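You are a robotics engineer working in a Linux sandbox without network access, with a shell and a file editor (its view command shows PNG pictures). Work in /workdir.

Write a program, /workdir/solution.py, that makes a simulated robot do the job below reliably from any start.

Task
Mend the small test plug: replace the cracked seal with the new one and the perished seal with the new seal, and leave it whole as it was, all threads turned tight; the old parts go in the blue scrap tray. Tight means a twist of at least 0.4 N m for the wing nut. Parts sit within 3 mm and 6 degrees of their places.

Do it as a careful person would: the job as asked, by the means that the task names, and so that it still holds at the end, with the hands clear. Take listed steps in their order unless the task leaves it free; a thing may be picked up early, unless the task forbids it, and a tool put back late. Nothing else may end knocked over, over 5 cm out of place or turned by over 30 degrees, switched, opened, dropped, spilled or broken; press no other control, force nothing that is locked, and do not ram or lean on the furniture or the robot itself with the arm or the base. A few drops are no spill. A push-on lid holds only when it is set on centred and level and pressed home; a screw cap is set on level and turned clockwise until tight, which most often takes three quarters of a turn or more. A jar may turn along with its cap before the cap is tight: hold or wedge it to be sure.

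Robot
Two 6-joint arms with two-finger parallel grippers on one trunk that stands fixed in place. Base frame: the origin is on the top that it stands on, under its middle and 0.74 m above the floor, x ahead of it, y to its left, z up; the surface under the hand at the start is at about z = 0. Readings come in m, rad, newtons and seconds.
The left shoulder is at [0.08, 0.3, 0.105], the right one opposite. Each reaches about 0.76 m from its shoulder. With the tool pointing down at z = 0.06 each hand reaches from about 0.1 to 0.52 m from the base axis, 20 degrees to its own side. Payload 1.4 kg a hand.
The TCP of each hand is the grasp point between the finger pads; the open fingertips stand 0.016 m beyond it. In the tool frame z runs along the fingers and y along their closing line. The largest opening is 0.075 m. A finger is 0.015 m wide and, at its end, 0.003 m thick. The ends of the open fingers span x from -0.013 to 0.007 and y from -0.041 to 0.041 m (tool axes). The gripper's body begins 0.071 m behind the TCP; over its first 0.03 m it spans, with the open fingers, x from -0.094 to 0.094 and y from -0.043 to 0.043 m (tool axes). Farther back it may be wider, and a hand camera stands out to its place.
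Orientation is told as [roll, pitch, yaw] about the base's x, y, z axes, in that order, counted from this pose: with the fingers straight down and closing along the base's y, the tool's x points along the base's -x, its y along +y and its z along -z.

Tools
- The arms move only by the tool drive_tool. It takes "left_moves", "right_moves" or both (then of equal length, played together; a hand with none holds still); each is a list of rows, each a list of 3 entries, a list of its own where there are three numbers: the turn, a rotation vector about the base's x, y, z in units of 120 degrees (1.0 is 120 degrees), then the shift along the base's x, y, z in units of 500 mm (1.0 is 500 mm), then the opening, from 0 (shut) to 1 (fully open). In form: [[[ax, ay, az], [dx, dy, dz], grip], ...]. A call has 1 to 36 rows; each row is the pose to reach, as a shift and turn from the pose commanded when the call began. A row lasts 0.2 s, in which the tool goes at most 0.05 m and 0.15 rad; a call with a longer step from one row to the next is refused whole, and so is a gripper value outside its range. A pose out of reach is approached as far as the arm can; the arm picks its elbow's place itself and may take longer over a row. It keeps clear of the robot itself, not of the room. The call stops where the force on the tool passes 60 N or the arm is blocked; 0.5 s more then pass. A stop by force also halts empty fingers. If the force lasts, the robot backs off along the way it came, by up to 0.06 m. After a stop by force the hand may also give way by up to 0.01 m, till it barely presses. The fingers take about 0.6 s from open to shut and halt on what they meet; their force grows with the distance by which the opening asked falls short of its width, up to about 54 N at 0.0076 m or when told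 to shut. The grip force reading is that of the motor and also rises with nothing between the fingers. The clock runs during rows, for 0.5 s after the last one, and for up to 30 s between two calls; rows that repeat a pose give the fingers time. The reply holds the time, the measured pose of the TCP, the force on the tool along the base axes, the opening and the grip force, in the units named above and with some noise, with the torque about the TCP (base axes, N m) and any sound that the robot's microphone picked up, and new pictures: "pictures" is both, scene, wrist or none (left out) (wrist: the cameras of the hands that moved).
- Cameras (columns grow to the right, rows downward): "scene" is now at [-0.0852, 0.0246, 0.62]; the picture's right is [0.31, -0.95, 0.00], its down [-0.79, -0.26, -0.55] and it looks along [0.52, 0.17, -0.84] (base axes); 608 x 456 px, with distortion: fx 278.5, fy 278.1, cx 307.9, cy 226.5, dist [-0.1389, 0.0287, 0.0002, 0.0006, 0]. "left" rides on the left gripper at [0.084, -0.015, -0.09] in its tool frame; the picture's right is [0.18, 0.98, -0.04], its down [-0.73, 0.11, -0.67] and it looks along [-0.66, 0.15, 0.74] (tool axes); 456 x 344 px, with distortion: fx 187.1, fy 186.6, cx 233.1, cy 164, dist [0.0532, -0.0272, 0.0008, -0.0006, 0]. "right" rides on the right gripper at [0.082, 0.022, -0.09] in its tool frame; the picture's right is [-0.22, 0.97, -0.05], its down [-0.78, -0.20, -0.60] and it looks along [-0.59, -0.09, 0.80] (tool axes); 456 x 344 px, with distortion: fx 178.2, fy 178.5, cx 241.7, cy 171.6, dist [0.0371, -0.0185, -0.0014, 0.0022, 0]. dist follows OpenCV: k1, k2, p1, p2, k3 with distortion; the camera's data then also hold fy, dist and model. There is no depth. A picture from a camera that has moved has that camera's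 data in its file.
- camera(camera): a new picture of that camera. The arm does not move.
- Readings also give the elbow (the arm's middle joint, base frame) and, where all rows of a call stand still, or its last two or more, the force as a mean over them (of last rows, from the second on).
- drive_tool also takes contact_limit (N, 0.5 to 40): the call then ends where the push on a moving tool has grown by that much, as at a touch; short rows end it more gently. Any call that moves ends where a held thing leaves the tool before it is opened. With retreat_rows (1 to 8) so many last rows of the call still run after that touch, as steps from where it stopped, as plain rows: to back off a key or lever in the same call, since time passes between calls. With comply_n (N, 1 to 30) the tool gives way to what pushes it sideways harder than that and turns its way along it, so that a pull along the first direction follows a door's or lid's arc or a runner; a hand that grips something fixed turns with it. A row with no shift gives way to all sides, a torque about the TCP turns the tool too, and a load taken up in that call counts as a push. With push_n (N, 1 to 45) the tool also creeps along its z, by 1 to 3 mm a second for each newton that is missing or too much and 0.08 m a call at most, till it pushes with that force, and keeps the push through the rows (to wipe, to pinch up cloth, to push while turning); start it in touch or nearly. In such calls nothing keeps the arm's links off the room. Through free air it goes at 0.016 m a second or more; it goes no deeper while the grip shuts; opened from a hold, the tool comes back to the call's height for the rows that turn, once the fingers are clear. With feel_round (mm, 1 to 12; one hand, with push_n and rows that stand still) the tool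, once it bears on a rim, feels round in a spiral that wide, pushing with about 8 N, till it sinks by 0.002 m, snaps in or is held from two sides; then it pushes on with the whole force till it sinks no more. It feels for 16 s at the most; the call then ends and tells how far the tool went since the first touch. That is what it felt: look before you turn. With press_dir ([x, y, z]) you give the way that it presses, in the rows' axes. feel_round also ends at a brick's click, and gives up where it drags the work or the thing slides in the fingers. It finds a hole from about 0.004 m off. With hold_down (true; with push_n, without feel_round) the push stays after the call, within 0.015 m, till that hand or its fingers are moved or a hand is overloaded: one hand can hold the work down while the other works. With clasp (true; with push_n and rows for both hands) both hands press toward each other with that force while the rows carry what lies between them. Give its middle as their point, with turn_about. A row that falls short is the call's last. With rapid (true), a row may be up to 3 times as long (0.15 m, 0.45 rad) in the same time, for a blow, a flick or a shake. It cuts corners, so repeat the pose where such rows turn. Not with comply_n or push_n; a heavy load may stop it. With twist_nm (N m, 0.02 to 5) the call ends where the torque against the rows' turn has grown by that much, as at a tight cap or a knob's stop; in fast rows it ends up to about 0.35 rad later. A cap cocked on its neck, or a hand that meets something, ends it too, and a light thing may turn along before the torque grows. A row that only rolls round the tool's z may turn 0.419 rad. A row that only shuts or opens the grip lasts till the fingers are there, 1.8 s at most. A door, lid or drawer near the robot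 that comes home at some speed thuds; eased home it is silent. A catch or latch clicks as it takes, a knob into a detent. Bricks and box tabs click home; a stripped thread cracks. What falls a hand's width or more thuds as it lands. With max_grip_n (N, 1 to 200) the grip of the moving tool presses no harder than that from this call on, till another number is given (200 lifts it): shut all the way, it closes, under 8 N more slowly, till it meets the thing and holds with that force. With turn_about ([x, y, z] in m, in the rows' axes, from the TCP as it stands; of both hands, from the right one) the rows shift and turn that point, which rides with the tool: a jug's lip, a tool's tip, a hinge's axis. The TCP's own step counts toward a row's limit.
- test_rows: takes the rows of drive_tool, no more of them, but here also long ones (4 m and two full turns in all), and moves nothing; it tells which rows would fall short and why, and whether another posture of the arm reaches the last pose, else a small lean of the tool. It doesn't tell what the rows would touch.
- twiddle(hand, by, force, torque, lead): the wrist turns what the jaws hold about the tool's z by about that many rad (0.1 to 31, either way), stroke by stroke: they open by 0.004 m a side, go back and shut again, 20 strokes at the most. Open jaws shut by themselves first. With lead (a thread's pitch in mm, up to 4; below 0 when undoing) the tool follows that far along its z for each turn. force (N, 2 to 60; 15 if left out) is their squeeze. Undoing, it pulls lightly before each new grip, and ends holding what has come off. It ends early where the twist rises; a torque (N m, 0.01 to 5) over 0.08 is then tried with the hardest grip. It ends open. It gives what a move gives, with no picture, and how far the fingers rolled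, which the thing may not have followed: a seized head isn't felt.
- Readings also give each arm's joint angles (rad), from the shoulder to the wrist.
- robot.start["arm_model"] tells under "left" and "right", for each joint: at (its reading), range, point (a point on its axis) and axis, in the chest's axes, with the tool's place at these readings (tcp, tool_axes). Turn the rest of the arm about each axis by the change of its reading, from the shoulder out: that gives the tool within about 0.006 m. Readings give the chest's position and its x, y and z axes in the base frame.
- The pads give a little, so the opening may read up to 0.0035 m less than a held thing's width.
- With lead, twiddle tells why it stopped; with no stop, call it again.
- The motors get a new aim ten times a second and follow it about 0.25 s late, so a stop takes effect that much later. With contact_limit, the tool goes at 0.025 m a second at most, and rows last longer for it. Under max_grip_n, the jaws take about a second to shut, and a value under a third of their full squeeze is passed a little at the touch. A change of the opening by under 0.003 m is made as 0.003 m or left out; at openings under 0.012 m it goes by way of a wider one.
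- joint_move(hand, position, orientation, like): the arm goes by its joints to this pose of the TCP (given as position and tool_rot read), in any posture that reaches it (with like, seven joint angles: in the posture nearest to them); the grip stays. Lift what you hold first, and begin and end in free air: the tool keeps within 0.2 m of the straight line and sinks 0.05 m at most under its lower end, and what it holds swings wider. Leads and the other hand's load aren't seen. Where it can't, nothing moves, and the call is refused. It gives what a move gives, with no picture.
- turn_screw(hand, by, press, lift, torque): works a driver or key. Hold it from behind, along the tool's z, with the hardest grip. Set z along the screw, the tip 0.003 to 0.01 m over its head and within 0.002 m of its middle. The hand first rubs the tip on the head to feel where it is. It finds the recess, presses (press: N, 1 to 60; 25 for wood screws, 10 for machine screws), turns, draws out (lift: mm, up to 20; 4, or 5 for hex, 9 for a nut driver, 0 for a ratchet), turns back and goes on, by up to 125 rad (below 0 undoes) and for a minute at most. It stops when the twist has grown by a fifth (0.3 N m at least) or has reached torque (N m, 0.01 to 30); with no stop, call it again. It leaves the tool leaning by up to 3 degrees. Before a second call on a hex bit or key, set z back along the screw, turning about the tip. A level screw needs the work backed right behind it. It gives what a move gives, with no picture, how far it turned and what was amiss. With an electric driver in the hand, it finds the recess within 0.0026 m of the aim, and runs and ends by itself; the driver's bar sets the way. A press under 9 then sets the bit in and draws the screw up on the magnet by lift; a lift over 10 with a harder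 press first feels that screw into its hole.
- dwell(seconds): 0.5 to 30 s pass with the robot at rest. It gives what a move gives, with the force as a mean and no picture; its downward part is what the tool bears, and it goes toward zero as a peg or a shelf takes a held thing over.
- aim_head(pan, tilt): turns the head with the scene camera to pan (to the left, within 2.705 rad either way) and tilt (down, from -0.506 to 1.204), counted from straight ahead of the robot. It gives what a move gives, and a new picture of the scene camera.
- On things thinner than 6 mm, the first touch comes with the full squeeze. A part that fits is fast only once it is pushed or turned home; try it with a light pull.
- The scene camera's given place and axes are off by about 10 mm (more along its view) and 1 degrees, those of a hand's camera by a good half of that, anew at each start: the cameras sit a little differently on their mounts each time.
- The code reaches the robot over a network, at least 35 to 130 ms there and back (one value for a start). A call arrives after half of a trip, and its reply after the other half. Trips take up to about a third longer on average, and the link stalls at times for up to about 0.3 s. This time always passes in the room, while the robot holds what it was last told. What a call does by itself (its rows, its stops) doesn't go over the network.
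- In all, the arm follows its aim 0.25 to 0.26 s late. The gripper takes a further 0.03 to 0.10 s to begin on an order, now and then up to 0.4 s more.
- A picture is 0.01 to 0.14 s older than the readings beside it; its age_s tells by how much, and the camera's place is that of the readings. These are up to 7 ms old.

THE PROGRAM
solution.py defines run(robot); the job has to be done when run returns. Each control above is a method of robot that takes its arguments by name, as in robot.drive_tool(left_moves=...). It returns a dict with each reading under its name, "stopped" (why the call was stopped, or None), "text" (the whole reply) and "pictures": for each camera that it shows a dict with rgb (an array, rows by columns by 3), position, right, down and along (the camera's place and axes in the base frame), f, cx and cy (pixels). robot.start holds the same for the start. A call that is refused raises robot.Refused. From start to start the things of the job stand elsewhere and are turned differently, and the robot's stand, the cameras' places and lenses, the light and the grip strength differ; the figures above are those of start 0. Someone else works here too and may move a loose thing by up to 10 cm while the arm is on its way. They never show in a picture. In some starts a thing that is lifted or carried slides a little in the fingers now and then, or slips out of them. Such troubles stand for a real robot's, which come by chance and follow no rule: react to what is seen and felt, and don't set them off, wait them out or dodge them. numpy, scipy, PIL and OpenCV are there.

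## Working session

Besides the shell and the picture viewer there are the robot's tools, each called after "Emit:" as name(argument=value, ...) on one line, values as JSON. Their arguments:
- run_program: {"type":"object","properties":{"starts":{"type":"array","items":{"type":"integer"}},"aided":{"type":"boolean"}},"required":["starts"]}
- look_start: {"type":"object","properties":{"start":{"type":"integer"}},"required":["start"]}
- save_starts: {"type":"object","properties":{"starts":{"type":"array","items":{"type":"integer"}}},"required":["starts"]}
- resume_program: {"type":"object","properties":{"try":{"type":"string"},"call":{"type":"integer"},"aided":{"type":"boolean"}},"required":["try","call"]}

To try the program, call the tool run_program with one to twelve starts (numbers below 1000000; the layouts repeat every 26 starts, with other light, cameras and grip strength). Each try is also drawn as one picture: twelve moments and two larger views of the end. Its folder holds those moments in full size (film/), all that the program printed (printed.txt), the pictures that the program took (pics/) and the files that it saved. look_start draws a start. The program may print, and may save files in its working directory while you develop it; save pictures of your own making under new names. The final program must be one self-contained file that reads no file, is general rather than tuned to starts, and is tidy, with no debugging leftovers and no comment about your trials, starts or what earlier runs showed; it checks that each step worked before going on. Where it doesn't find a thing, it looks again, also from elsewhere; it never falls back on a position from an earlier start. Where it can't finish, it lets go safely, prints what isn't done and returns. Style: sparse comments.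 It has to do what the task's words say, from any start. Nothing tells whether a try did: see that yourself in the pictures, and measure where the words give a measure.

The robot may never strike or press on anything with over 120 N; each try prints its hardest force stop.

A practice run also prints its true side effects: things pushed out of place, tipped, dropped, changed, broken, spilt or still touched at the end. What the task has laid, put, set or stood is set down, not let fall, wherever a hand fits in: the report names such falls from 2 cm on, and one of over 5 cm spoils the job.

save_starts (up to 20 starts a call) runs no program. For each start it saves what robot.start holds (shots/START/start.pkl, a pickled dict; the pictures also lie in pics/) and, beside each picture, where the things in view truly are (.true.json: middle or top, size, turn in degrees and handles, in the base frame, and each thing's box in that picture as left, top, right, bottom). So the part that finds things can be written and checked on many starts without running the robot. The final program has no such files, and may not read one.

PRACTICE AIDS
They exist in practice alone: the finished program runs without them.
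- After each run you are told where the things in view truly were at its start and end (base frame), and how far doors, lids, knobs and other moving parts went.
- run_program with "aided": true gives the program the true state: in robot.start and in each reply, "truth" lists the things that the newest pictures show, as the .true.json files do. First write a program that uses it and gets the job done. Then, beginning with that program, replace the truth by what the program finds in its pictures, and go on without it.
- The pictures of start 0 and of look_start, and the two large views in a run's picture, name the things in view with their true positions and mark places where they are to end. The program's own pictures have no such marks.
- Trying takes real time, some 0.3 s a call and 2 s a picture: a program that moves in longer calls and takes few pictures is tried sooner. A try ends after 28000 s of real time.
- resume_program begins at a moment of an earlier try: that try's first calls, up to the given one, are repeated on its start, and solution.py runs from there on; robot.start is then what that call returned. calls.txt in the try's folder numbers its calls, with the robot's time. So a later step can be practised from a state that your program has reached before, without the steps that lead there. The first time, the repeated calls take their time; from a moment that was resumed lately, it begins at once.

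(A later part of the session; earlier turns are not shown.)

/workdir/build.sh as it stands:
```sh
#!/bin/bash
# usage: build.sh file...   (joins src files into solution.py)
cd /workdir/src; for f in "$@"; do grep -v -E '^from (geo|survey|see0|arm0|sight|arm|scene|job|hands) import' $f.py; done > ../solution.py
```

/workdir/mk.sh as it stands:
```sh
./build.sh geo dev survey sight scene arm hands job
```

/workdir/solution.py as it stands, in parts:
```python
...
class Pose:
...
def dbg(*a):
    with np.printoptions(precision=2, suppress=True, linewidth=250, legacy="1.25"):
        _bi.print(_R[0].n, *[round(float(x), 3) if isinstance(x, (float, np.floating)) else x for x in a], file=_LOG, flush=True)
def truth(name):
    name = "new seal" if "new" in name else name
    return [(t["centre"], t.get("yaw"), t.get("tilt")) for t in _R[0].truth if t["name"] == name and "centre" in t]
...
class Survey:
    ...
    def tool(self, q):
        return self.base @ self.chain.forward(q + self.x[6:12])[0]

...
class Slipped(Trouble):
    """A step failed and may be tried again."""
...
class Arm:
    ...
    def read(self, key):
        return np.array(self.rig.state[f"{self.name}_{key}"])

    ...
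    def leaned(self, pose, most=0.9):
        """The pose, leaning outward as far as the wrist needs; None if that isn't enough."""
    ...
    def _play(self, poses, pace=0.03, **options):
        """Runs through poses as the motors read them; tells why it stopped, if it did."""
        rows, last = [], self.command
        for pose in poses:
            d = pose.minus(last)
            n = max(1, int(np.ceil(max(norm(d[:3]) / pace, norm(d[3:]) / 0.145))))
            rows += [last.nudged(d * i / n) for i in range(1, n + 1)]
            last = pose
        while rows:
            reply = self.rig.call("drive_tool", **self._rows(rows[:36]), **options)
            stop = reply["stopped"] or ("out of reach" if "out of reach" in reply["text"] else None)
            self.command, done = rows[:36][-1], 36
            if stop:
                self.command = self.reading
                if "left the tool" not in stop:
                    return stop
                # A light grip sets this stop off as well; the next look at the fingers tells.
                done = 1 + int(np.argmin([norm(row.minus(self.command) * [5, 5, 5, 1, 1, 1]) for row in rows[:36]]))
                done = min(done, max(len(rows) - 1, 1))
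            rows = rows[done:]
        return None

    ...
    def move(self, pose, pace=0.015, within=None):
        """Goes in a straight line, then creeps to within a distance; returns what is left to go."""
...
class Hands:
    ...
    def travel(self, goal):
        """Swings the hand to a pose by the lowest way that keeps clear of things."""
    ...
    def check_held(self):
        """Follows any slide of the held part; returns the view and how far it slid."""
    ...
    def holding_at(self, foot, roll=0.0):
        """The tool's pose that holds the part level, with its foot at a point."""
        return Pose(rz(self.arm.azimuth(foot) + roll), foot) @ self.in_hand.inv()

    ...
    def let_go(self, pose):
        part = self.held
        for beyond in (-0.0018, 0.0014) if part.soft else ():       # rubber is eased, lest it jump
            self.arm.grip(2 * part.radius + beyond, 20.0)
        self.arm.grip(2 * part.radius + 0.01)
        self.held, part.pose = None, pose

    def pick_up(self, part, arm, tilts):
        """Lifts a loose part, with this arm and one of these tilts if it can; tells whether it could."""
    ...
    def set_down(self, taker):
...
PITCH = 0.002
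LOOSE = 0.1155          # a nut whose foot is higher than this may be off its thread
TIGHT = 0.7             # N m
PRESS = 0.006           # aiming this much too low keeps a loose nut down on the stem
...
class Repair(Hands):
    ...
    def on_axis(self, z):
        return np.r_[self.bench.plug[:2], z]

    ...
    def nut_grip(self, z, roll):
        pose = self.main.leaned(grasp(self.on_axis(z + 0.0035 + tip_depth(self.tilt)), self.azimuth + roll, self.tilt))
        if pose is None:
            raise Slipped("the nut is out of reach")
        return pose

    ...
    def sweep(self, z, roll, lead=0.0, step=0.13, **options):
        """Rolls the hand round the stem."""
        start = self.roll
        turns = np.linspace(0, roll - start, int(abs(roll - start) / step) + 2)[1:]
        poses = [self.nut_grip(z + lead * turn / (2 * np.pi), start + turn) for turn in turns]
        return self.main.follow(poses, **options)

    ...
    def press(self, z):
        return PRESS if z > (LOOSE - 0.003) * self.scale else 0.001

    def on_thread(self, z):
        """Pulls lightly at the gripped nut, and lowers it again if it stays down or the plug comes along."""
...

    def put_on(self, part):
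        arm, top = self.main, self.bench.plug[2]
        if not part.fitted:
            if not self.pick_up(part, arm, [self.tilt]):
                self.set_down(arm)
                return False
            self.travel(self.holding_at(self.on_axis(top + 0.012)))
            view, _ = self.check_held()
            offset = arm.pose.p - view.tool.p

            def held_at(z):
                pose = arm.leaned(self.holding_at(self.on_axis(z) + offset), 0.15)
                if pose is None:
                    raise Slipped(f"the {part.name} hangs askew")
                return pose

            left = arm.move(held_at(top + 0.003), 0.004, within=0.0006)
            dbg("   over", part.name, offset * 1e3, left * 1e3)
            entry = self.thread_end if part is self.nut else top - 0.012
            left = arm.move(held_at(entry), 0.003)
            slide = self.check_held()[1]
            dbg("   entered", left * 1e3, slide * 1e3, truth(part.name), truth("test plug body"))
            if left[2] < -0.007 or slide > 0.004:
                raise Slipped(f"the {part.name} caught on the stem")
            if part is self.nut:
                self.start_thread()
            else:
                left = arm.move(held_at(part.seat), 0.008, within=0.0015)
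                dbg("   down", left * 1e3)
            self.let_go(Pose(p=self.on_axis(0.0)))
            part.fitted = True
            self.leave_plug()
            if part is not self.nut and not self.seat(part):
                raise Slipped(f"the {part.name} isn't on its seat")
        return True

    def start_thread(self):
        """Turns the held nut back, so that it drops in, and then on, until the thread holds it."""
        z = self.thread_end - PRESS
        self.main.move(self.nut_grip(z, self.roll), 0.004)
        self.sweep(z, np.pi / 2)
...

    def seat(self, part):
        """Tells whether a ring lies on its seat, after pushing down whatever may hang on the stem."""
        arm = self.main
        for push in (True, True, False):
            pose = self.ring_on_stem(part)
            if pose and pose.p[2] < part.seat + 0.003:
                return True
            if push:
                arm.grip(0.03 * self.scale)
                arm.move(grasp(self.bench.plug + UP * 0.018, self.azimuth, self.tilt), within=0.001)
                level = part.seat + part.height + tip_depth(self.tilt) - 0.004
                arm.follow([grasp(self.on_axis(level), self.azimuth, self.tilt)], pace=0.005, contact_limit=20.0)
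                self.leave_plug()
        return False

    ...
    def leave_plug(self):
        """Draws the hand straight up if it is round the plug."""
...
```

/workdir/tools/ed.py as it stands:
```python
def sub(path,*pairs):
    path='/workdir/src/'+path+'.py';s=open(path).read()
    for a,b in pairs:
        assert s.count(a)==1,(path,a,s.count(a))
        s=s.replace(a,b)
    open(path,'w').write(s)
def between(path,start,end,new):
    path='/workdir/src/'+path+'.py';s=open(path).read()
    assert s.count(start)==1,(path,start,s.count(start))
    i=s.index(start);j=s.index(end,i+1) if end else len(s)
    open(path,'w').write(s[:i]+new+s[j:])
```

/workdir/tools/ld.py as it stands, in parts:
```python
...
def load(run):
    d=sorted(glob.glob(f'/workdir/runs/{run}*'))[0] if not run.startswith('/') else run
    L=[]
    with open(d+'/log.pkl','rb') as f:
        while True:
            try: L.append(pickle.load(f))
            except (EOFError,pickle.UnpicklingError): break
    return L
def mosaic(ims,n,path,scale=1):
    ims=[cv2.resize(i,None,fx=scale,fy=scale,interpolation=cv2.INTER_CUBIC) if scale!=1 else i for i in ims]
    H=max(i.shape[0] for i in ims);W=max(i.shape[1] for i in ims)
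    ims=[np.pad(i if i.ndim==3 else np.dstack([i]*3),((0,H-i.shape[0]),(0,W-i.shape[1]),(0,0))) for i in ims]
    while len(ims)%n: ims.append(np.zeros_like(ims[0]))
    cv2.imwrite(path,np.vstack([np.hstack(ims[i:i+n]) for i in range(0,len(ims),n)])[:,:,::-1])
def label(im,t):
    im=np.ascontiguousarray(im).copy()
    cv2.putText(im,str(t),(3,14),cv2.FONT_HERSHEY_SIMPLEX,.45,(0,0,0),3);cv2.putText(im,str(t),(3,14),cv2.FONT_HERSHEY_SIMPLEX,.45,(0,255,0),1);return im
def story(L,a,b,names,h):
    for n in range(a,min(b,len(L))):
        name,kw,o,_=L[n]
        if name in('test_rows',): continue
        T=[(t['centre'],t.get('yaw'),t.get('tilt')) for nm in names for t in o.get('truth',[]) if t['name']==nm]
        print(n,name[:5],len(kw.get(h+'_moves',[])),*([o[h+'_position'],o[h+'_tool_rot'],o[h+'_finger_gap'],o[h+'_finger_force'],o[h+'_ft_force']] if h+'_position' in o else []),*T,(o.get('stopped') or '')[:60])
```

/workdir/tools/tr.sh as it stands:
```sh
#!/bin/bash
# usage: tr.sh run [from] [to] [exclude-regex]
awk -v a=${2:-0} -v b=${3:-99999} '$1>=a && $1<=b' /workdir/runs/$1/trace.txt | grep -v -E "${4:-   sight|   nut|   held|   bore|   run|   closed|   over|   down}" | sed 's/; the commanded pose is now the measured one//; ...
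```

```bash
cd /workdir && bash tools/tr.sh 018_start32 480 590 "xxx" | cut -c1-150; cat > /tmp/a.py <<'EOF'
import sys;sys.path.insert(0,'/workdir/tools')
from ld import *
L=load('018_start32')
story(L,496,507,['wing nut'],'left')
story(L,545,562,['wing nut'],'left')
ns=[n for n in list(range(496,507))+list(range(532,562)) if L[n][0]=='camera']
mosaic([label(L[n][2]['pictures']['left']['rgb'][60:280,110:360],n) for n in ns],4,'/workdir/view/a.png',1.5)
EOF
python3 /tmp/a.py | cut -c1-200
```

```text
486 bore [ 0. -0. 0.] 1.011
486 on stem pressure plate [0.63 0.47 0.53 0.35] 0 new seal [ 0.52 -0.6 ]
486 STEP put_on wing nut
487 pick wing nut left [272.93 68.15 0. ] 0.027 0.04 -0.047
491 sight wing nut [272.88 68.18 0. ] 0.92 nut 0.792 -0.25
496 sight wing nut [273.09 68.09 0. ] 0.935 nut 0.708 -0.25
499 held wing nut 0.721 [ 0. 0.12 -0. -0. -0. -0. ] 28.1 25.9
499 closed wing nut 28.1 25.9 [-0.69 0. 16.73] [-0.69 0.12 16.73]
502 held wing nut 0.767 [0.32 0.06 0.93 0.08 2.87 0.56] 28.1 25.4
502 SLID 1.345
503 >> drive_tool stopped in row 5 (left hand): the held thing left the tool
506 held wing nut 0.0 [-11.4 3.52 -9.51 1. 13.75 4.47] 0.0 40.8
506 SLIPPED the wing nut isn't in the hand [([0.325, 0.017, 0.013], -47.0, 0)]
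516 nut [ 2.95 -0.63 -26.62] 15.471 -0.792 [([0.325, 0.017, 0.013], -47.0, 0)]
521 sight wing nut [321.07 15.76 0. ] 0.907 nut 0.927 0.153
521 sight wing nut [663.31 2.17 0. ] 0.924 nut 0.0 0.789
522 pick wing nut left [321.07 15.76 0. ] 0.02 0.04 0.003
526 sight wing nut [320.93 15.91 0. ] 0.905 nut 0.911 -0.25
532 sight wing nut [321.16 15.73 0. ] 0.892 nut 0.767 -0.25
535 held wing nut 0.691 [ 0. 0. 0.09 0. 0.57 -0. ] 28.1 26.0
535 closed wing nut 28.1 26.0 [-0.88 0. 16.13] [-0.88 0. 16.22]
538 held wing nut 0.725 [ 0.94 -0.22 -0.04 0.01 1.43 -0. ] 28.1 25.7
541 held wing nut 0.717 [ 1.5 -0.19 -0.07 -0.03 1.72 -0.57] 28.1 25.9
541 SLID 1.24
546 over wing nut [0.08 1.11 0.28] [ 0.38 -0.42 -0.16]
549 held wing nut 0.723 [-0.68 0.01 -0.32 -0.02 -1.15 0. ] 28.1 25.7
549 entered [ 0.97 -0.64 -1.2 ] 0.861 [([0.37, 0.167, 0.129], -24.0, 2)] [([0.37, 0.167, 0.072], -128.0, 0)]
552 >> drive_tool stopped in row 18 (left hand): the held thing left the tool
556 lifted 114.207 10.895 [([0.37, 0.172, 0.128], -126.0, 3)] [([0.37, 0.169, 0.073], -129.0, 3)]
558 flow [-3.09 -5.52] 1676 0.088 0.725
558 SLIPPED the wing nut doesn't take the thread [([0.37, 0.172, 0.128], -126.0, 3)]
561 held wing nut 0.355 [ -5.37 -2.04 3.98 -0.74 -26.34 2.31] 0.0 40.8
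561 SLIPPED the wing nut isn't in the hand [([0.37, 0.167, 0.127], -126.0, 0)]
572 nut [ 0.57 0.79 10.31] 37.46 0.941 [([0.37, 0.167, 0.127], -166.0, 0)]
576 nut [ 0.38 0.68 10.87] 37.46 0.923 [([0.37, 0.167, 0.127], -166.0, 0)]
578 STEP tighten wing nut
584 nut [ 0.33 0.73 10.31] 37.818 0.928 [([0.37, 0.167, 0.127], -166.0, 0)]
587 nut [ 0.63 0.68 10.31] 37.603 0.928 [([0.37, 0.167, 0.127], -166.0, 0)]
496 camer 0 ([0.277, 0.069, 0.013], -50.0, 0) 
497 drive 2 [0.2772, 0.0678, 0.0158] [0.003, -0.047, -0.906] 0.0281 26.1 [-0.2, 0.3, 1.2] ([0.276, 0.069, 0.013], -50.0, 0) 
498 drive 1 [0.2772, 0.0678, 0.0158] [0.003, -0.047, -0.906] 0.0281 25.9 [0.6, 0.0, -0.6] ([0.276, 0.069, 0.013], -50.0, 0) 
499 camer 0 ([0.276, 0.069, 0.013], -50.0, 0) 
500 drive 4 [0.277, 0.0683, 0.05] [0.002, -0.04, -0.908] 0.0281 25.6 [0.8, 0.0, -1.7] ([0.277, 0.069, 0.047], -50.0, 0) 
501 drive 1 [0.2772, 0.0682, 0.0498] [0.002, -0.04, -0.908] 0.0281 25.4 [-0.3, 0.3, -0.6] ([0.277, 0.069, 0.047], -50.0, 0) 
502 camer 0 ([0.277, 0.069, 0.047], -50.0, 0) 
503 drive 13 [0.2807, 0.0654, 0.1734] [0.01, -0.152, -0.914] 0.0 40.9 [-0.3, 0.1, 0.1] ([0.325, 0.017, 0.013], -47.0, 0) stopped in row 5 (left hand): the held thing left the tool; 
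504 drive 9 [0.3695, 0.1652, 0.1491] [0.01, -0.098, -0.442] 0.0 40.8 [2.2, -1.9, 1.1] ([0.325, 0.017, 0.013], -47.0, 0) 
505 drive 1 [0.3693, 0.1651, 0.149] [0.01, -0.098, -0.442] 0.0 40.8 [0.8, -0.8, 0.5] ([0.325, 0.017, 0.013], -47.0, 0) 
506 camer 0 ([0.325, 0.017, 0.013], -47.0, 0) 
545 drive 1 [0.372, 0.1674, 0.1383] [0.014, -0.072, -0.447] 0.0281 26.3 [2.4, 0.0, -0.3] ([0.371, 0.167, 0.137], -24.0, 2) 
546 drive 1 [0.3709, 0.1673, 0.1368] [0.009, -0.068, -0.447] 0.0281 26.0 [-0.1, -0.7, 0.7] ([0.37, 0.167, 0.136], -24.0, 2) 
547 drive 3 [0.3703, 0.1675, 0.1302] [0.009, -0.068, -0.447] 0.0281 25.7 [2.5, -1.5, -0.5] ([0.37, 0.167, 0.129], -24.0, 2) 
548 drive 1 [0.3702, 0.1674, 0.1302] [0.009, -0.068, -0.447] 0.0281 25.7 [0.8, 0.0, 0.9] ([0.37, 0.167, 0.129], -24.0, 2) 
549 camer 0 ([0.37, 0.167, 0.129], -24.0, 2) 
550 drive 1 [0.3701, 0.1668, 0.1284] [0.009, -0.056, -0.449] 0.0281 25.3 [-1.0, 1.5, -1.5] ([0.37, 0.167, 0.128], -24.0, 0) 
551 drive 13 [0.3778, 0.1697, 0.1282] [-0.025, -0.105, 1.084] 0.0413 27.2 [0.0, 3.1, -3.5] ([0.369, 0.166, 0.128], -20.0, 1) 
552 drive 25 [0.3653, 0.1361, 0.1287] [-0.073, -0.138, -1.035] 0.0 40.8 [0.3, -2.3, -1.0] ([0.37, 0.169, 0.128], -120.0, 1) stopped in row 18 (left hand): the held thing left the tool;
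553 drive 8 [0.3719, 0.1525, 0.1305] [0.063, -0.077, -2.034] 0.0 41.0 [0.1, -5.4, 3.2] ([0.369, 0.174, 0.129], -126.0, 5) 
554 drive 1 [0.3716, 0.1526, 0.1304] [0.061, -0.077, -2.033] 0.0 40.6 [-0.8, -4.9, 3.9] ([0.369, 0.174, 0.129], -126.0, 5) 
555 camer 0 ([0.369, 0.174, 0.129], -126.0, 5) 
556 drive 6 [0.3723, 0.1525, 0.1415] [0.084, -0.079, -2.044] 0.0 40.7 [0.0, -0.9, -0.7] ([0.37, 0.172, 0.128], -126.0, 3) 
557 drive 1 [0.3726, 0.1525, 0.1413] [0.086, -0.078, -2.044] 0.0 41.4 [0.3, -0.9, -0.3] ([0.37, 0.172, 0.128], -126.0, 3) 
558 camer 0 ([0.37, 0.172, 0.128], -126.0, 3) 
559 drive 1 [0.3741, 0.1577, 0.1478] [0.11, -0.059, -2.045] 0.0 41.0 [-1.3, 0.3, -1.5] ([0.37, 0.167, 0.127], -126.0, 0) 
560 drive 1 [0.3739, 0.1579, 0.1479] [0.11, -0.057, -2.046] 0.0 40.8 [-0.2, -0.4, -0.4] ([0.37, 0.167, 0.127], -126.0, 0) 
561 camer 0 ([0.37, 0.167, 0.127], -126.0, 0) 
```

View /workdir/view/a.png

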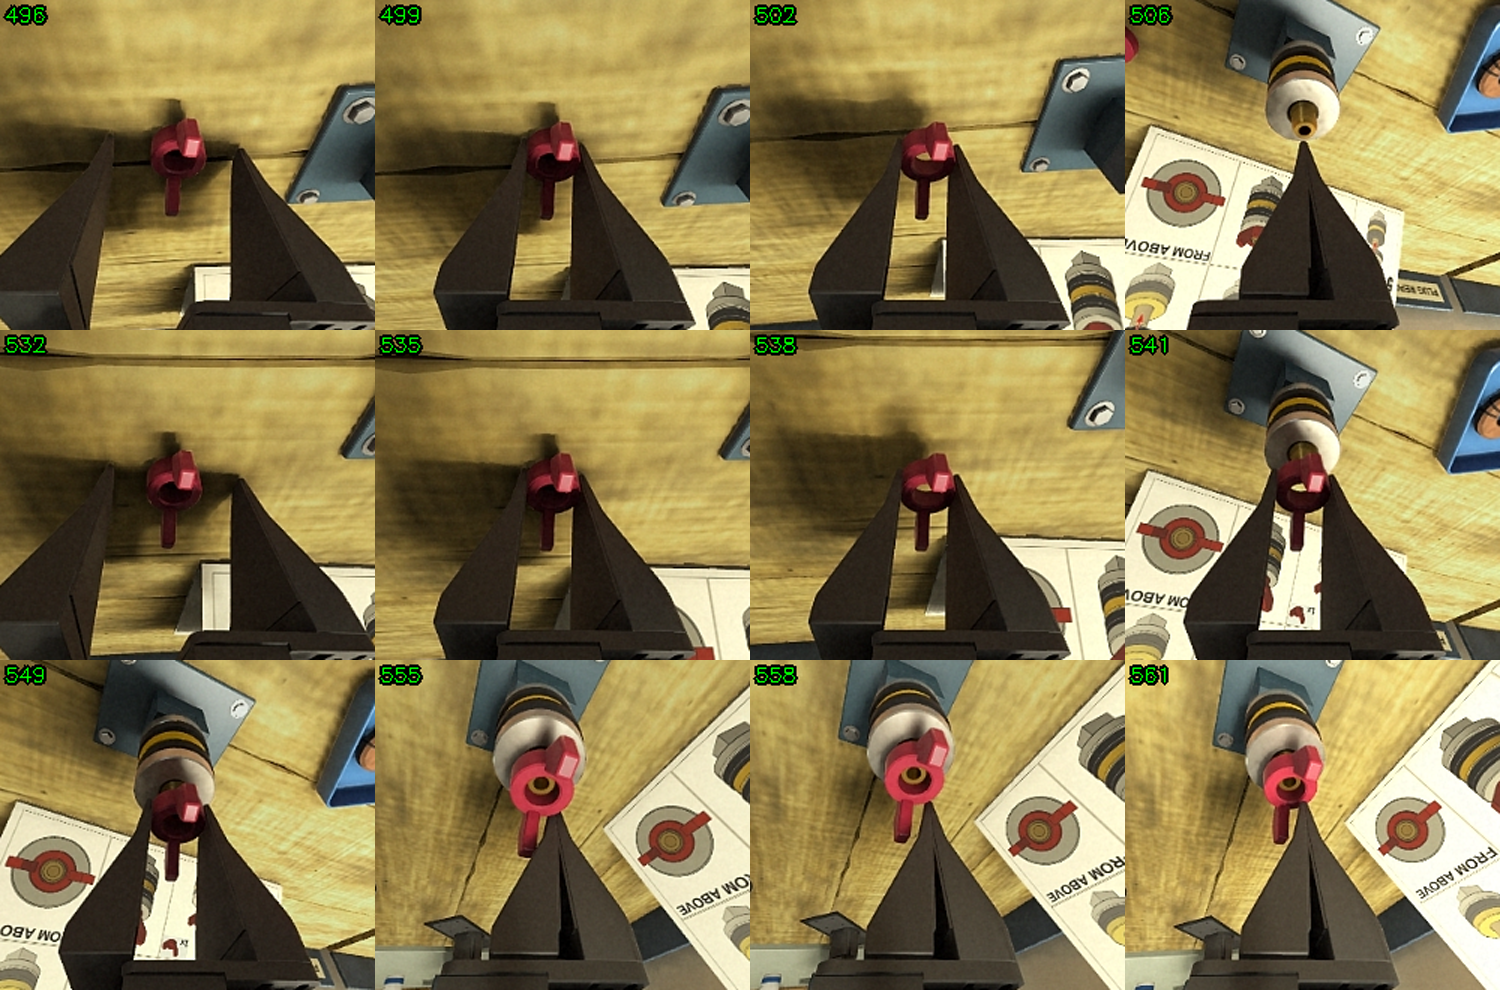

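```bash
cd /workdir && cat > /tmp/a.py <<'EOF'
import sys;sys.path.insert(0,'/workdir/tools')
from ld import *
for r in ('018_start31','018_start32','018_start33','018_start35','013_start4','013_start8','013_start15'):
    L=load(r)
    for n,(name,kw,o,_) in enumerate(L):
        if 'left the tool' in (o.get('stopped') or ''):
            h='left' if 'left_moves' in kw else 'right'
            print(r,n,[(L[k][2][h+'_finger_gap'],L[k][2][h+'_finger_force']) for k in range(n-3,n+3) if h+'_finger_gap' in L[k][2]])
EOF
python3 /tmp/a.py; df -h /workdir | tail -1; du -sh runs
```

```text
018_start31 202 [(0.075, 0.0), (0.075, 0.0), (0.075, 0.1), (0.0419, 5.4), (0.0417, 5.2), (0.0417, 5.5)]
018_start31 265 [(0.075, 0.0), (0.075, 0.0), (0.075, 0.1), (0.0419, 6.1), (0.0419, 5.1), (0.0419, 5.7)]
018_start32 333 [(0.0677, 0.1), (0.0677, 0.1), (0.0419, 4.3), (0.0419, 4.1), (0.0419, 4.3)]
018_start32 503 [(0.0281, 25.6), (0.0281, 25.4), (0.0, 40.9), (0.0, 40.8), (0.0, 40.8)]
018_start32 552 [(0.0281, 25.3), (0.0413, 27.2), (0.0, 40.8), (0.0, 41.0), (0.0, 40.6)]
018_start33 233 [(0.075, 0.0), (0.075, 0.2), (0.041, 5.7), (0.041, 6.0), (0.041, 5.9)]
018_start35 237 [(0.075, 0.1), (0.075, 0.1), (0.075, 0.0), (0.041, 6.1), (0.041, 5.7), (0.041, 5.8)]
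013_start4 300 [(0.0749, 0.0), (0.0749, 0.1), (0.0749, 0.1), (0.0416, 5.8), (0.0416, 5.5), (0.0416, 5.4)]
013_start4 362 [(0.0749, 0.0), (0.0749, 0.0), (0.0749, 0.1), (0.0416, 5.0), (0.0416, 4.9), (0.0416, 5.0)]
013_start4 444 [(0.068, 0.1), (0.0422, 2.5), (0.0422, 2.4), (0.0422, 2.6)]
013_start8 265 [(0.075, 0.1), (0.075, 0.0), (0.075, 0.0), (0.0406, 5.3), (0.0406, 5.2), (0.0406, 5.0)]
013_start8 609 [(0.068, 0.0), (0.068, 0.0), (0.0417, 2.1), (0.0417, 2.3), (0.0417, 2.3)]
013_start8 626 [(0.0417, 2.3), (0.0417, 3.3), (0.0417, 2.7), (0.0566, 0.1), (0.0745, 0.0)]
013_start15 311 [(0.0749, 0.1), (0.0749, 0.1), (0.0749, 0.0), (0.0416, 4.9), (0.0416, 4.6), (0.0416, 5.1)]
/dev/vda        252G  4.2G   77G   6% /
2.3G	runs
```

```bash
cd /workdir && cat > /tmp/e.py <<'EOF'
import sys; sys.path.insert(0,'/workdir/tools')
from ed import *
sub('arm',("""                if "left the tool" not in stop:
                    return stop
                # A light grip sets this stop off as well; the next look at the fingers tells.
""","""                # Rubber that settles in the grip sets this stop off as well.
                if "left the tool" not in stop or self.gap < 0.01 or self.read("finger_force") < 1.0:
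                    return stop
"""))
sub('job',("LOOSE = 0.1155  ","LOOSE = 0.1125  "),("z > (LOOSE - 0.003) * self.scale","z > (LOOSE - 0.001) * self.scale"))
between('job','    def put_on(self, part):','    def seat(self, part):','''    def put_on(self, part):
        arm, top = self.main, self.bench.plug[2]
        if part.fitted:
            return True
        if not self.held and not self.pick_up(part, arm, [self.tilt]):
            self.set_down(arm)
            return False
        self.travel(self.holding_at(self.on_axis(top + 0.012)))
        view, _ = self.check_held()
        offset = arm.pose.p - view.tool.p

        def held_at(z):
            pose = arm.leaned(self.holding_at(self.on_axis(z) + offset), 0.15)
            if pose is None:
                raise Slipped(f"the {part.name} hangs askew")
            return pose

        arm.move(held_at(top + 0.003), 0.004, within=0.0006)
        left = arm.move(held_at(max(self.thread_end, top - 0.008) if part is self.nut else top - 0.012), 0.003)
        slide = self.check_held()[1]
        dbg("   entered", left * 1e3, slide * 1e3, truth(part.name), truth("test plug body"))
        if left[2] < -0.007 or slide > 0.004:
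            raise Slipped(f"the {part.name} caught on the stem")
        if part is not self.nut:
            arm.move(held_at(part.seat), 0.008, within=0.0015)
        elif not self.start_thread():
            self.leave_plug()
            return False
        self.let_go(Pose(p=self.on_axis(0.0)))
        part.fitted = True
        self.leave_plug()
        if part is not self.nut and not self.seat(part):
            raise Slipped(f"the {part.name} isn't on its seat")
        return True

    def start_thread(self):
        """Presses the held nut on the stem and turns it; tells whether the thread has taken it."""
        z = self.thread_end - PRESS
        self.main.move(self.nut_grip(z, self.roll), 0.004)
        self.sweep(z, max(self.rolls[0], -2.0), twist_nm=0.3)
        if self.on_thread(self.thread_end):
            return True
        self.thread_end -= 0.002
        return False

''')
EOF
python3 /tmp/e.py; bash mk.sh; python3 -c "import ast;ast.parse(open('/workdir/solution.py').read())"; rm -rf runs/00[1-9]_* runs/01[01]_*
```

```text
(no output)
```

Emit:
run_program(starts=[37,38,39,14,16,17,18,19], aided=true)

```text
start 37: the program ran to its end; ended at 974 s after 713 calls; force stops 0; side effects: none; picture: runs/019_start37/film.png
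truly, at the start (base frame, m): new seal middle [0.227, 0.035, -0.002]; yellow spacer middle [0.356, 0.214, 0.068], turned -141.0 degrees; new seal middle [0.327, 0.054, -0.002]; pressure plate middle [0.356, 0.214, 0.09], turned -141.0 degrees; wing nut middle [0.356, 0.214, 0.111], turned -141.0 degrees; cracked seal middle [0.356, 0.214, 0.057]; perished seal middle [0.356, 0.214, 0.079]; blue scrap tray inside top [0.457, 0.373, -0.005], turned -132.0 degrees; test plug body middle [0.356, 0.214, 0.067], turned -141.0 degrees; blue scrap tray middle [0.457, 0.373, 0.005], turned -132.0 degrees; leaflet middle [0.649, 0.043, 0.119], turned -141.0 degrees
truly, at the end (base frame, m): new seal middle [0.356, 0.215, 0.079]; yellow spacer middle [0.356, 0.214, 0.068], turned -86.0 degrees; new seal middle [0.356, 0.214, 0.057]; pressure plate middle [0.355, 0.214, 0.09], turned -103.0 degrees; wing nut middle [0.356, 0.214, 0.111], turned -160.0 degrees; cracked seal middle [0.478, 0.396, 0.001]; perished seal middle [0.431, 0.344, 0.001]; test plug body middle [0.356, 0.214, 0.067], turned -143.0 degrees; blue scrap tray middle [0.457, 0.372, 0.005], turned -132.0 degrees
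The plug is mended and tight, and the old seals are in the scrap tray.

start 38: the program ran to its end; ended at 974 s after 746 calls; force stops 0; side effects: none; picture: runs/019_start38/film.png
truly, at the start (base frame, m): new seal middle [0.445, -0.213, -0.003]; yellow spacer middle [0.366, -0.055, 0.07], turned -83.0 degrees; new seal middle [0.233, -0.048, -0.003]; pressure plate middle [0.366, -0.055, 0.093], turned -83.0 degrees; wing nut middle [0.366, -0.055, 0.115], turned -83.0 degrees; cracked seal middle [0.366, -0.055, 0.059]; perished seal middle [0.366, -0.055, 0.082]; blue scrap tray inside top [0.346, 0.21, -0.005], turned -59.0 degrees; blue scrap tray middle [0.346, 0.21, 0.006], turned -59.0 degrees; test plug body middle [0.366, -0.055, 0.069], turned -83.0 degrees; leaflet middle [0.651, -0.055, 0.126], turned -90.0 degrees
truly, at the end (base frame, m): new seal middle [0.365, -0.057, 0.058]; yellow spacer middle [0.366, -0.056, 0.07], turned -61.0 degrees; new seal middle [0.365, -0.056, 0.082]; pressure plate middle [0.366, -0.055, 0.093], turned -45.0 degrees; wing nut middle [0.366, -0.055, 0.115], turned -139.0 degrees; cracked seal middle [0.361, 0.178, 0.001]; perished seal middle [0.326, 0.233, 0.001]; blue scrap tray inside top [0.345, 0.207, -0.005], turned -59.0 degrees; blue scrap tray middle [0.345, 0.207, 0.006], turned -59.0 degrees; test plug body middle [0.366, -0.055, 0.069], turned -85.0 degrees
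The plug is mended and tight, and the old seals are in the scrap tray.

start 39: the program ran to its end; ended at 1093 s after 816 calls; force stops 0; side effects: none; picture: runs/019_start39/film.png
truly, at the start (base frame, m): new seal middle [0.306, 0.137, 0.003]; yellow spacer middle [0.357, 0.206, 0.07], turned -137.0 degrees; new seal middle [0.224, 0.23, 0.003]; pressure plate middle [0.357, 0.206, 0.091], turned -137.0 degrees; wing nut middle [0.357, 0.206, 0.111], turned -137.0 degrees; cracked seal middle [0.357, 0.206, 0.059]; perished seal middle [0.357, 0.206, 0.081]; blue scrap tray inside top [0.419, 0.367, 0.001], turned -122.0 degrees; test plug body middle [0.357, 0.206, 0.069], turned -137.0 degrees; blue scrap tray middle [0.419, 0.367, 0.012], turned -122.0 degrees; leaflet middle [0.578, 0.06, 0.126], turned -130.0 degrees
truly, at the end (base frame, m): new seal middle [0.355, 0.206, 0.081]; yellow spacer middle [0.356, 0.206, 0.07], turned -120.0 degrees; new seal middle [0.357, 0.206, 0.059]; pressure plate middle [0.356, 0.206, 0.091], turned -119.0 degrees; wing nut middle [0.357, 0.206, 0.111], turned -57.0 degrees; cracked seal middle [0.443, 0.384, 0.007]; perished seal middle [0.393, 0.345, 0.007]; blue scrap tray inside top [0.419, 0.367, 0.001], turned -122.0 degrees; test plug body middle [0.357, 0.206, 0.069], turned -139.0 degrees; blue scrap tray middle [0.419, 0.367, 0.012], turned -122.0 degrees; leaflet middle [0.578, 0.06, 0.126], turned -130.0 degrees
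The plug is mended and tight, and the old seals are in the scrap tray.

start 14: the program ran to its end; ended at 1038 s after 777 calls; force stops 0; side effects: none; picture: runs/019_start14/film.png
truly, at the start (base frame, m): new seal middle [0.111, 0.101, 0.004]; yellow spacer middle [0.394, 0.139, 0.076], turned -140.0 degrees; new seal middle [0.25, 0.146, 0.004]; pressure plate middle [0.394, 0.139, 0.099], turned -140.0 degrees; wing nut middle [0.394, 0.139, 0.12], turned -140.0 degrees; cracked seal middle [0.395, 0.139, 0.065]; perished seal middle [0.395, 0.139, 0.087]; blue scrap tray inside top [0.54, 0.369, 0.002], turned -175.0 degrees; test plug body middle [0.394, 0.139, 0.075], turned -140.0 degrees; blue scrap tray middle [0.54, 0.369, 0.013], turned -175.0 degrees; leaflet middle [0.526, -0.077, 0.125], turned -130.0 degrees
truly, at the end (base frame, m): new seal middle [0.392, 0.138, 0.065]; yellow spacer middle [0.394, 0.139, 0.076], turned -104.0 degrees; new seal middle [0.394, 0.138, 0.087]; pressure plate middle [0.394, 0.139, 0.099], turned -127.0 degrees; wing nut middle [0.394, 0.139, 0.12], turned -147.0 degrees; cracked seal middle [0.567, 0.383, 0.008]; perished seal middle [0.503, 0.359, 0.008]; blue scrap tray inside top [0.539, 0.375, 0.002], turned -174.0 degrees; test plug body middle [0.394, 0.139, 0.075], turned -142.0 degrees; blue scrap tray middle [0.539, 0.375, 0.013], turned -174.0 degrees; leaflet middle [0.526, -0.077, 0.125], turned -130.0 degrees
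The plug is mended and tight, and the old seals are in the scrap tray.

start 16: the program ran to its end; ended at 964 s after 768 calls; force stops 0; side effects: none; picture: runs/019_start16/film.png
truly, at the start (base frame, m): new seal middle [0.201, -0.116, 0.0]; yellow spacer middle [0.356, -0.034, 0.068], turned -87.0 degrees; new seal middle [0.475, -0.189, 0.0]; pressure plate middle [0.356, -0.034, 0.09], turned -87.0 degrees; wing nut middle [0.356, -0.034, 0.11], turned -87.0 degrees; cracked seal middle [0.356, -0.033, 0.057]; perished seal middle [0.356, -0.033, 0.079]; blue scrap tray inside top [0.398, 0.237, -0.002], turned -48.0 degrees; blue scrap tray middle [0.398, 0.237, 0.009], turned -48.0 degrees; test plug body middle [0.356, -0.034, 0.067], turned -87.0 degrees; leaflet middle [0.648, -0.124, 0.135], turned -80.0 degrees
truly, at the end (base frame, m): new seal middle [0.357, -0.032, 0.079]; yellow spacer middle [0.355, -0.034, 0.068], turned -51.0 degrees; new seal middle [0.354, -0.034, 0.057]; pressure plate middle [0.356, -0.033, 0.09], turned -58.0 degrees; wing nut middle [0.356, -0.034, 0.11], turned -138.0 degrees; cracked seal middle [0.421, 0.21, 0.004]; perished seal middle [0.374, 0.26, 0.004]; blue scrap tray inside top [0.397, 0.235, -0.002], turned -48.0 degrees; blue scrap tray middle [0.397, 0.235, 0.009], turned -48.0 degrees; test plug body middle [0.356, -0.034, 0.067], turned -89.0 degrees; leaflet middle [0.648, -0.124, 0.135], turned -80.0 degrees
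The plug is mended and tight, and the old seals are in the scrap tray.

start 17: the program ran to its end; ended at 918 s after 657 calls; force stops 0; side effects: none; picture: runs/019_start17/film.png
truly, at the start (base frame, m): new seal middle [0.293, -0.007, 0.004]; yellow spacer middle [0.378, 0.142, 0.075], turned -130.0 degrees; new seal middle [0.224, 0.17, 0.004]; pressure plate middle [0.378, 0.142, 0.098], turned -130.0 degrees; wing nut middle [0.378, 0.142, 0.119], turned -130.0 degrees; cracked seal middle [0.378, 0.142, 0.064]; perished seal middle [0.378, 0.142, 0.086]; blue scrap tray inside top [0.495, 0.377, 0.001], turned -84.0 degrees; test plug body middle [0.378, 0.142, 0.074], turned -130.0 degrees; blue scrap tray middle [0.495, 0.377, 0.013], turned -84.0 degrees; leaflet middle [0.542, 0.01, 0.136], turned -137.0 degrees
truly, at the end (base frame, m): new seal middle [0.378, 0.142, 0.087]; yellow spacer middle [0.378, 0.141, 0.075], turned -102.0 degrees; new seal middle [0.376, 0.142, 0.064]; pressure plate middle [0.377, 0.141, 0.098], turned -111.0 degrees; wing nut middle [0.378, 0.142, 0.119], turned 171.0 degrees; cracked seal middle [0.495, 0.411, 0.008]; perished seal middle [0.5, 0.346, 0.008]; blue scrap tray inside top [0.495, 0.377, 0.001], turned -84.0 degrees; test plug body middle [0.378, 0.142, 0.074], turned -133.0 degrees; blue scrap tray middle [0.495, 0.377, 0.013], turned -84.0 degrees; leaflet middle [0.544, 0.007, 0.136], turned -137.0 degrees
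The plug is mended and tight, and the old seals are in the scrap tray.

start 18: the program ran to its end; ended at 554 s after 404 calls; force stops 0; side effects: tp body tipped; tp body was pushed out of place; picture: runs/019_start18/film.png
truly, at the start (base frame, m): new seal middle [0.299, -0.01, -0.002]; yellow spacer middle [0.392, 0.216, 0.067], turned -139.0 degrees; new seal middle [0.34, 0.066, -0.002]; pressure plate middle [0.392, 0.216, 0.089], turned -139.0 degrees; wing nut middle [0.392, 0.216, 0.109], turned -139.0 degrees; cracked seal middle [0.392, 0.216, 0.056]; perished seal middle [0.392, 0.216, 0.078]; blue scrap tray inside top [0.56, 0.314, -0.004], turned -162.0 degrees; test plug body middle [0.392, 0.216, 0.066], turned -139.0 degrees; blue scrap tray middle [0.56, 0.314, 0.007], turned -162.0 degrees; leaflet middle [0.619, 0.02, 0.127], turned -145.0 degrees
truly, at the end (base frame, m): 
Stopped: the perished seal can't be gripped. Not done: scrap the perished seal, lay aside the yellow spacer, scrap the cracked seal, put on the lower new seal, put on the yellow spacer, put on the upper new seal, put on the pressure plate, put on the wing nut, tighten the wing nut.

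start 19: the program ran to its end; ended at 999 s after 737 calls; force stops 0; side effects: none; picture: runs/019_start19/film.png
truly, at the start (base frame, m): new seal middle [0.292, 0.157, -0.003]; yellow spacer middle [0.38, 0.236, 0.067], turned -141.0 degrees; new seal middle [0.11, 0.091, -0.003]; pressure plate middle [0.38, 0.236, 0.089], turned -141.0 degrees; wing nut middle [0.38, 0.236, 0.11], turned -141.0 degrees; cracked seal middle [0.38, 0.236, 0.056]; perished seal middle [0.38, 0.236, 0.078]; blue scrap tray inside top [0.59, 0.418, -0.005], turned -136.0 degrees; test plug body middle [0.38, 0.236, 0.066], turned -141.0 degrees; blue scrap tray middle [0.59, 0.418, 0.006], turned -136.0 degrees; leaflet middle [0.516, 0.029, 0.117], turned -156.0 degrees
truly, at the end (base frame, m): new seal middle [0.38, 0.236, 0.056]; yellow spacer middle [0.379, 0.236, 0.067], turned -77.0 degrees; new seal middle [0.38, 0.236, 0.078]; pressure plate middle [0.379, 0.236, 0.089], turned -100.0 degrees; wing nut middle [0.379, 0.236, 0.11], turned 172.0 degrees; cracked seal middle [0.604, 0.46, 0.001]; perished seal middle [0.576, 0.39, 0.001]; blue scrap tray inside top [0.591, 0.424, -0.005], turned -137.0 degrees; test plug body middle [0.379, 0.236, 0.066], turned -143.0 degrees; leaflet middle [0.516, 0.029, 0.117], turned -156.0 degrees; blue scrap tray middle [0.591, 0.424, 0.006], turned -137.0 degrees
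The plug is mended and tight, and the old seals are in the scrap tray.
```

```bash
cd /workdir && W=200 bash tools/tr.sh 019_start18 100 300 "   sight|   nut|   run" | head -60
```

```text
114 lifted 110.291 1.816 [([0.393, 0.216, 0.118], -107.0, 1)] [([0.392, 0.216, 0.067], -137.0, 1)]
126 lifted 111.272 2.162 [([0.394, 0.216, 0.12], 73.0, 1)] [([0.392, 0.216, 0.068], -138.0, 1)]
140 lifted 112.246 2.387 [([0.393, 0.216, 0.12], -108.0, 1)] [([0.392, 0.216, 0.067], -138.0, 1)]
153 lifted 113.229 2.741 [([0.394, 0.216, 0.122], 73.0, 1)] [([0.392, 0.216, 0.068], -138.0, 1)]
167 lifted 114.209 14.08 [([0.392, 0.217, 0.134], -106.0, 0)] [([0.392, 0.216, 0.066], -137.0, 0)]
169 flow [ 0.14 -6.72] 1625 -0.086 0.772
172 held wing nut 0.732 [ 3.37 0.16 -0.03 -0.02 11.46 -0.04] 28.1 31.3
172 closed wing nut 28.1 31.3 [ 0.89 0. 19.34] [ 4.26 0.16 19.31]
177 held wing nut 0.728 [ 0. 0. 0. 0. -0. 0.] 28.1 31.7
177 spot [328. 340. 0.] 0.27
181 held wing nut 0.801 [ 0.13 -0. -1.18 -0.24 -0.15 -1.12] 28.1 31.4
189 STEP lay_aside pressure plate
193 bore [ 0. -0.4 0. ] 0.928
193 on stem pressure plate [0.62 0.46 0.53 0.37] 0 new seal [-0.6 -0.07]
201 held pressure plate 0.543 [ 1.5 -0.12 -3. -0. 2.29 0.01] 47.5 26.5
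201 closed pressure plate 47.5 26.5 [-0.43 0. 18.42] [ 1.07 -0.12 15.42]
204 follows pressure plate 9.555 0.786 0.227
205 >> drive_tool stopped in row 4 (left hand): the held thing left the tool
205 SLIPPED stopped in row 4 (left hand): the held thing left the tool [([0.391, 0.217, 0.089], -98.0, 0)]
208 held pressure plate 0.308 [ 1.42 0.54 7.45 -0. 4.87 0.01] 0.0 0.0
208 SLIPPED the pressure plate isn't in the hand [([0.391, 0.217, 0.089], -98.0, 0)]
215 bore [ 0. -0.4 0. ] 0.736
215 on stem pressure plate [0.62 0.45 0.54 0.37] 0 new seal [-0.6 0.45]
219 bore [ 0. -0. 0.] 0.741
219 on stem pressure plate [0.62 0.45 0.54 0.37] 0 new seal [-0.67 0.45]
225 held pressure plate 0.556 [-1.5 0.06 0.75 0. -2.86 -0. ] 47.5 26.0
225 closed pressure plate 47.5 26.0 [-0.14 0. 19.43] [-1.64 0.06 20.18]
226 >> drive_tool stopped in row 4 (left hand): the held thing left the tool
229 follows pressure plate 12.053 0.593 -0.085
235 held pressure plate 0.543 [ 0.97 -0.25 10.56 -0. 4.58 0. ] 14.8 27.1
235 SLIPPED the pressure plate isn't in the hand [([0.394, 0.215, 0.114], -97.0, 0)]
242 bore [-0.8 4. 0. ] 0.207
242 on stem pressure plate [0.48 0.45 0.46 0.45] 6 old seal [ 2.33 -0.45]
252 bore [-0.8 -4. 0. ] 0.018
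252 on stem pressure plate [0.28 0.26 0.28 0.27] 0 spacer [1.88 2.1 ]
265 bore [ 0. -4. 0.] 0.022
265 on stem pressure plate [0.3 0.22 0.27 0.27] 0 spacer [-0.15 1.87]
276 STEP scrap perished seal
280 bore [-4. 4. 0.] 0.043
280 on stem perished seal [0.24 0.28 0.27 0.24] 4 spacer [-0.38 0.98]
287 held perished seal 0.293 [ 0.38 -1.19 -3. -0. -0. -0. ] 43.6 0.2
287 SLIPPED the perished seal isn't in the hand []
294 bore [-4. 4. 0.] 0.022
294 on stem perished seal [0.25 0.26 0.27 0.27] 10 spacer [0.98 1.12]
```

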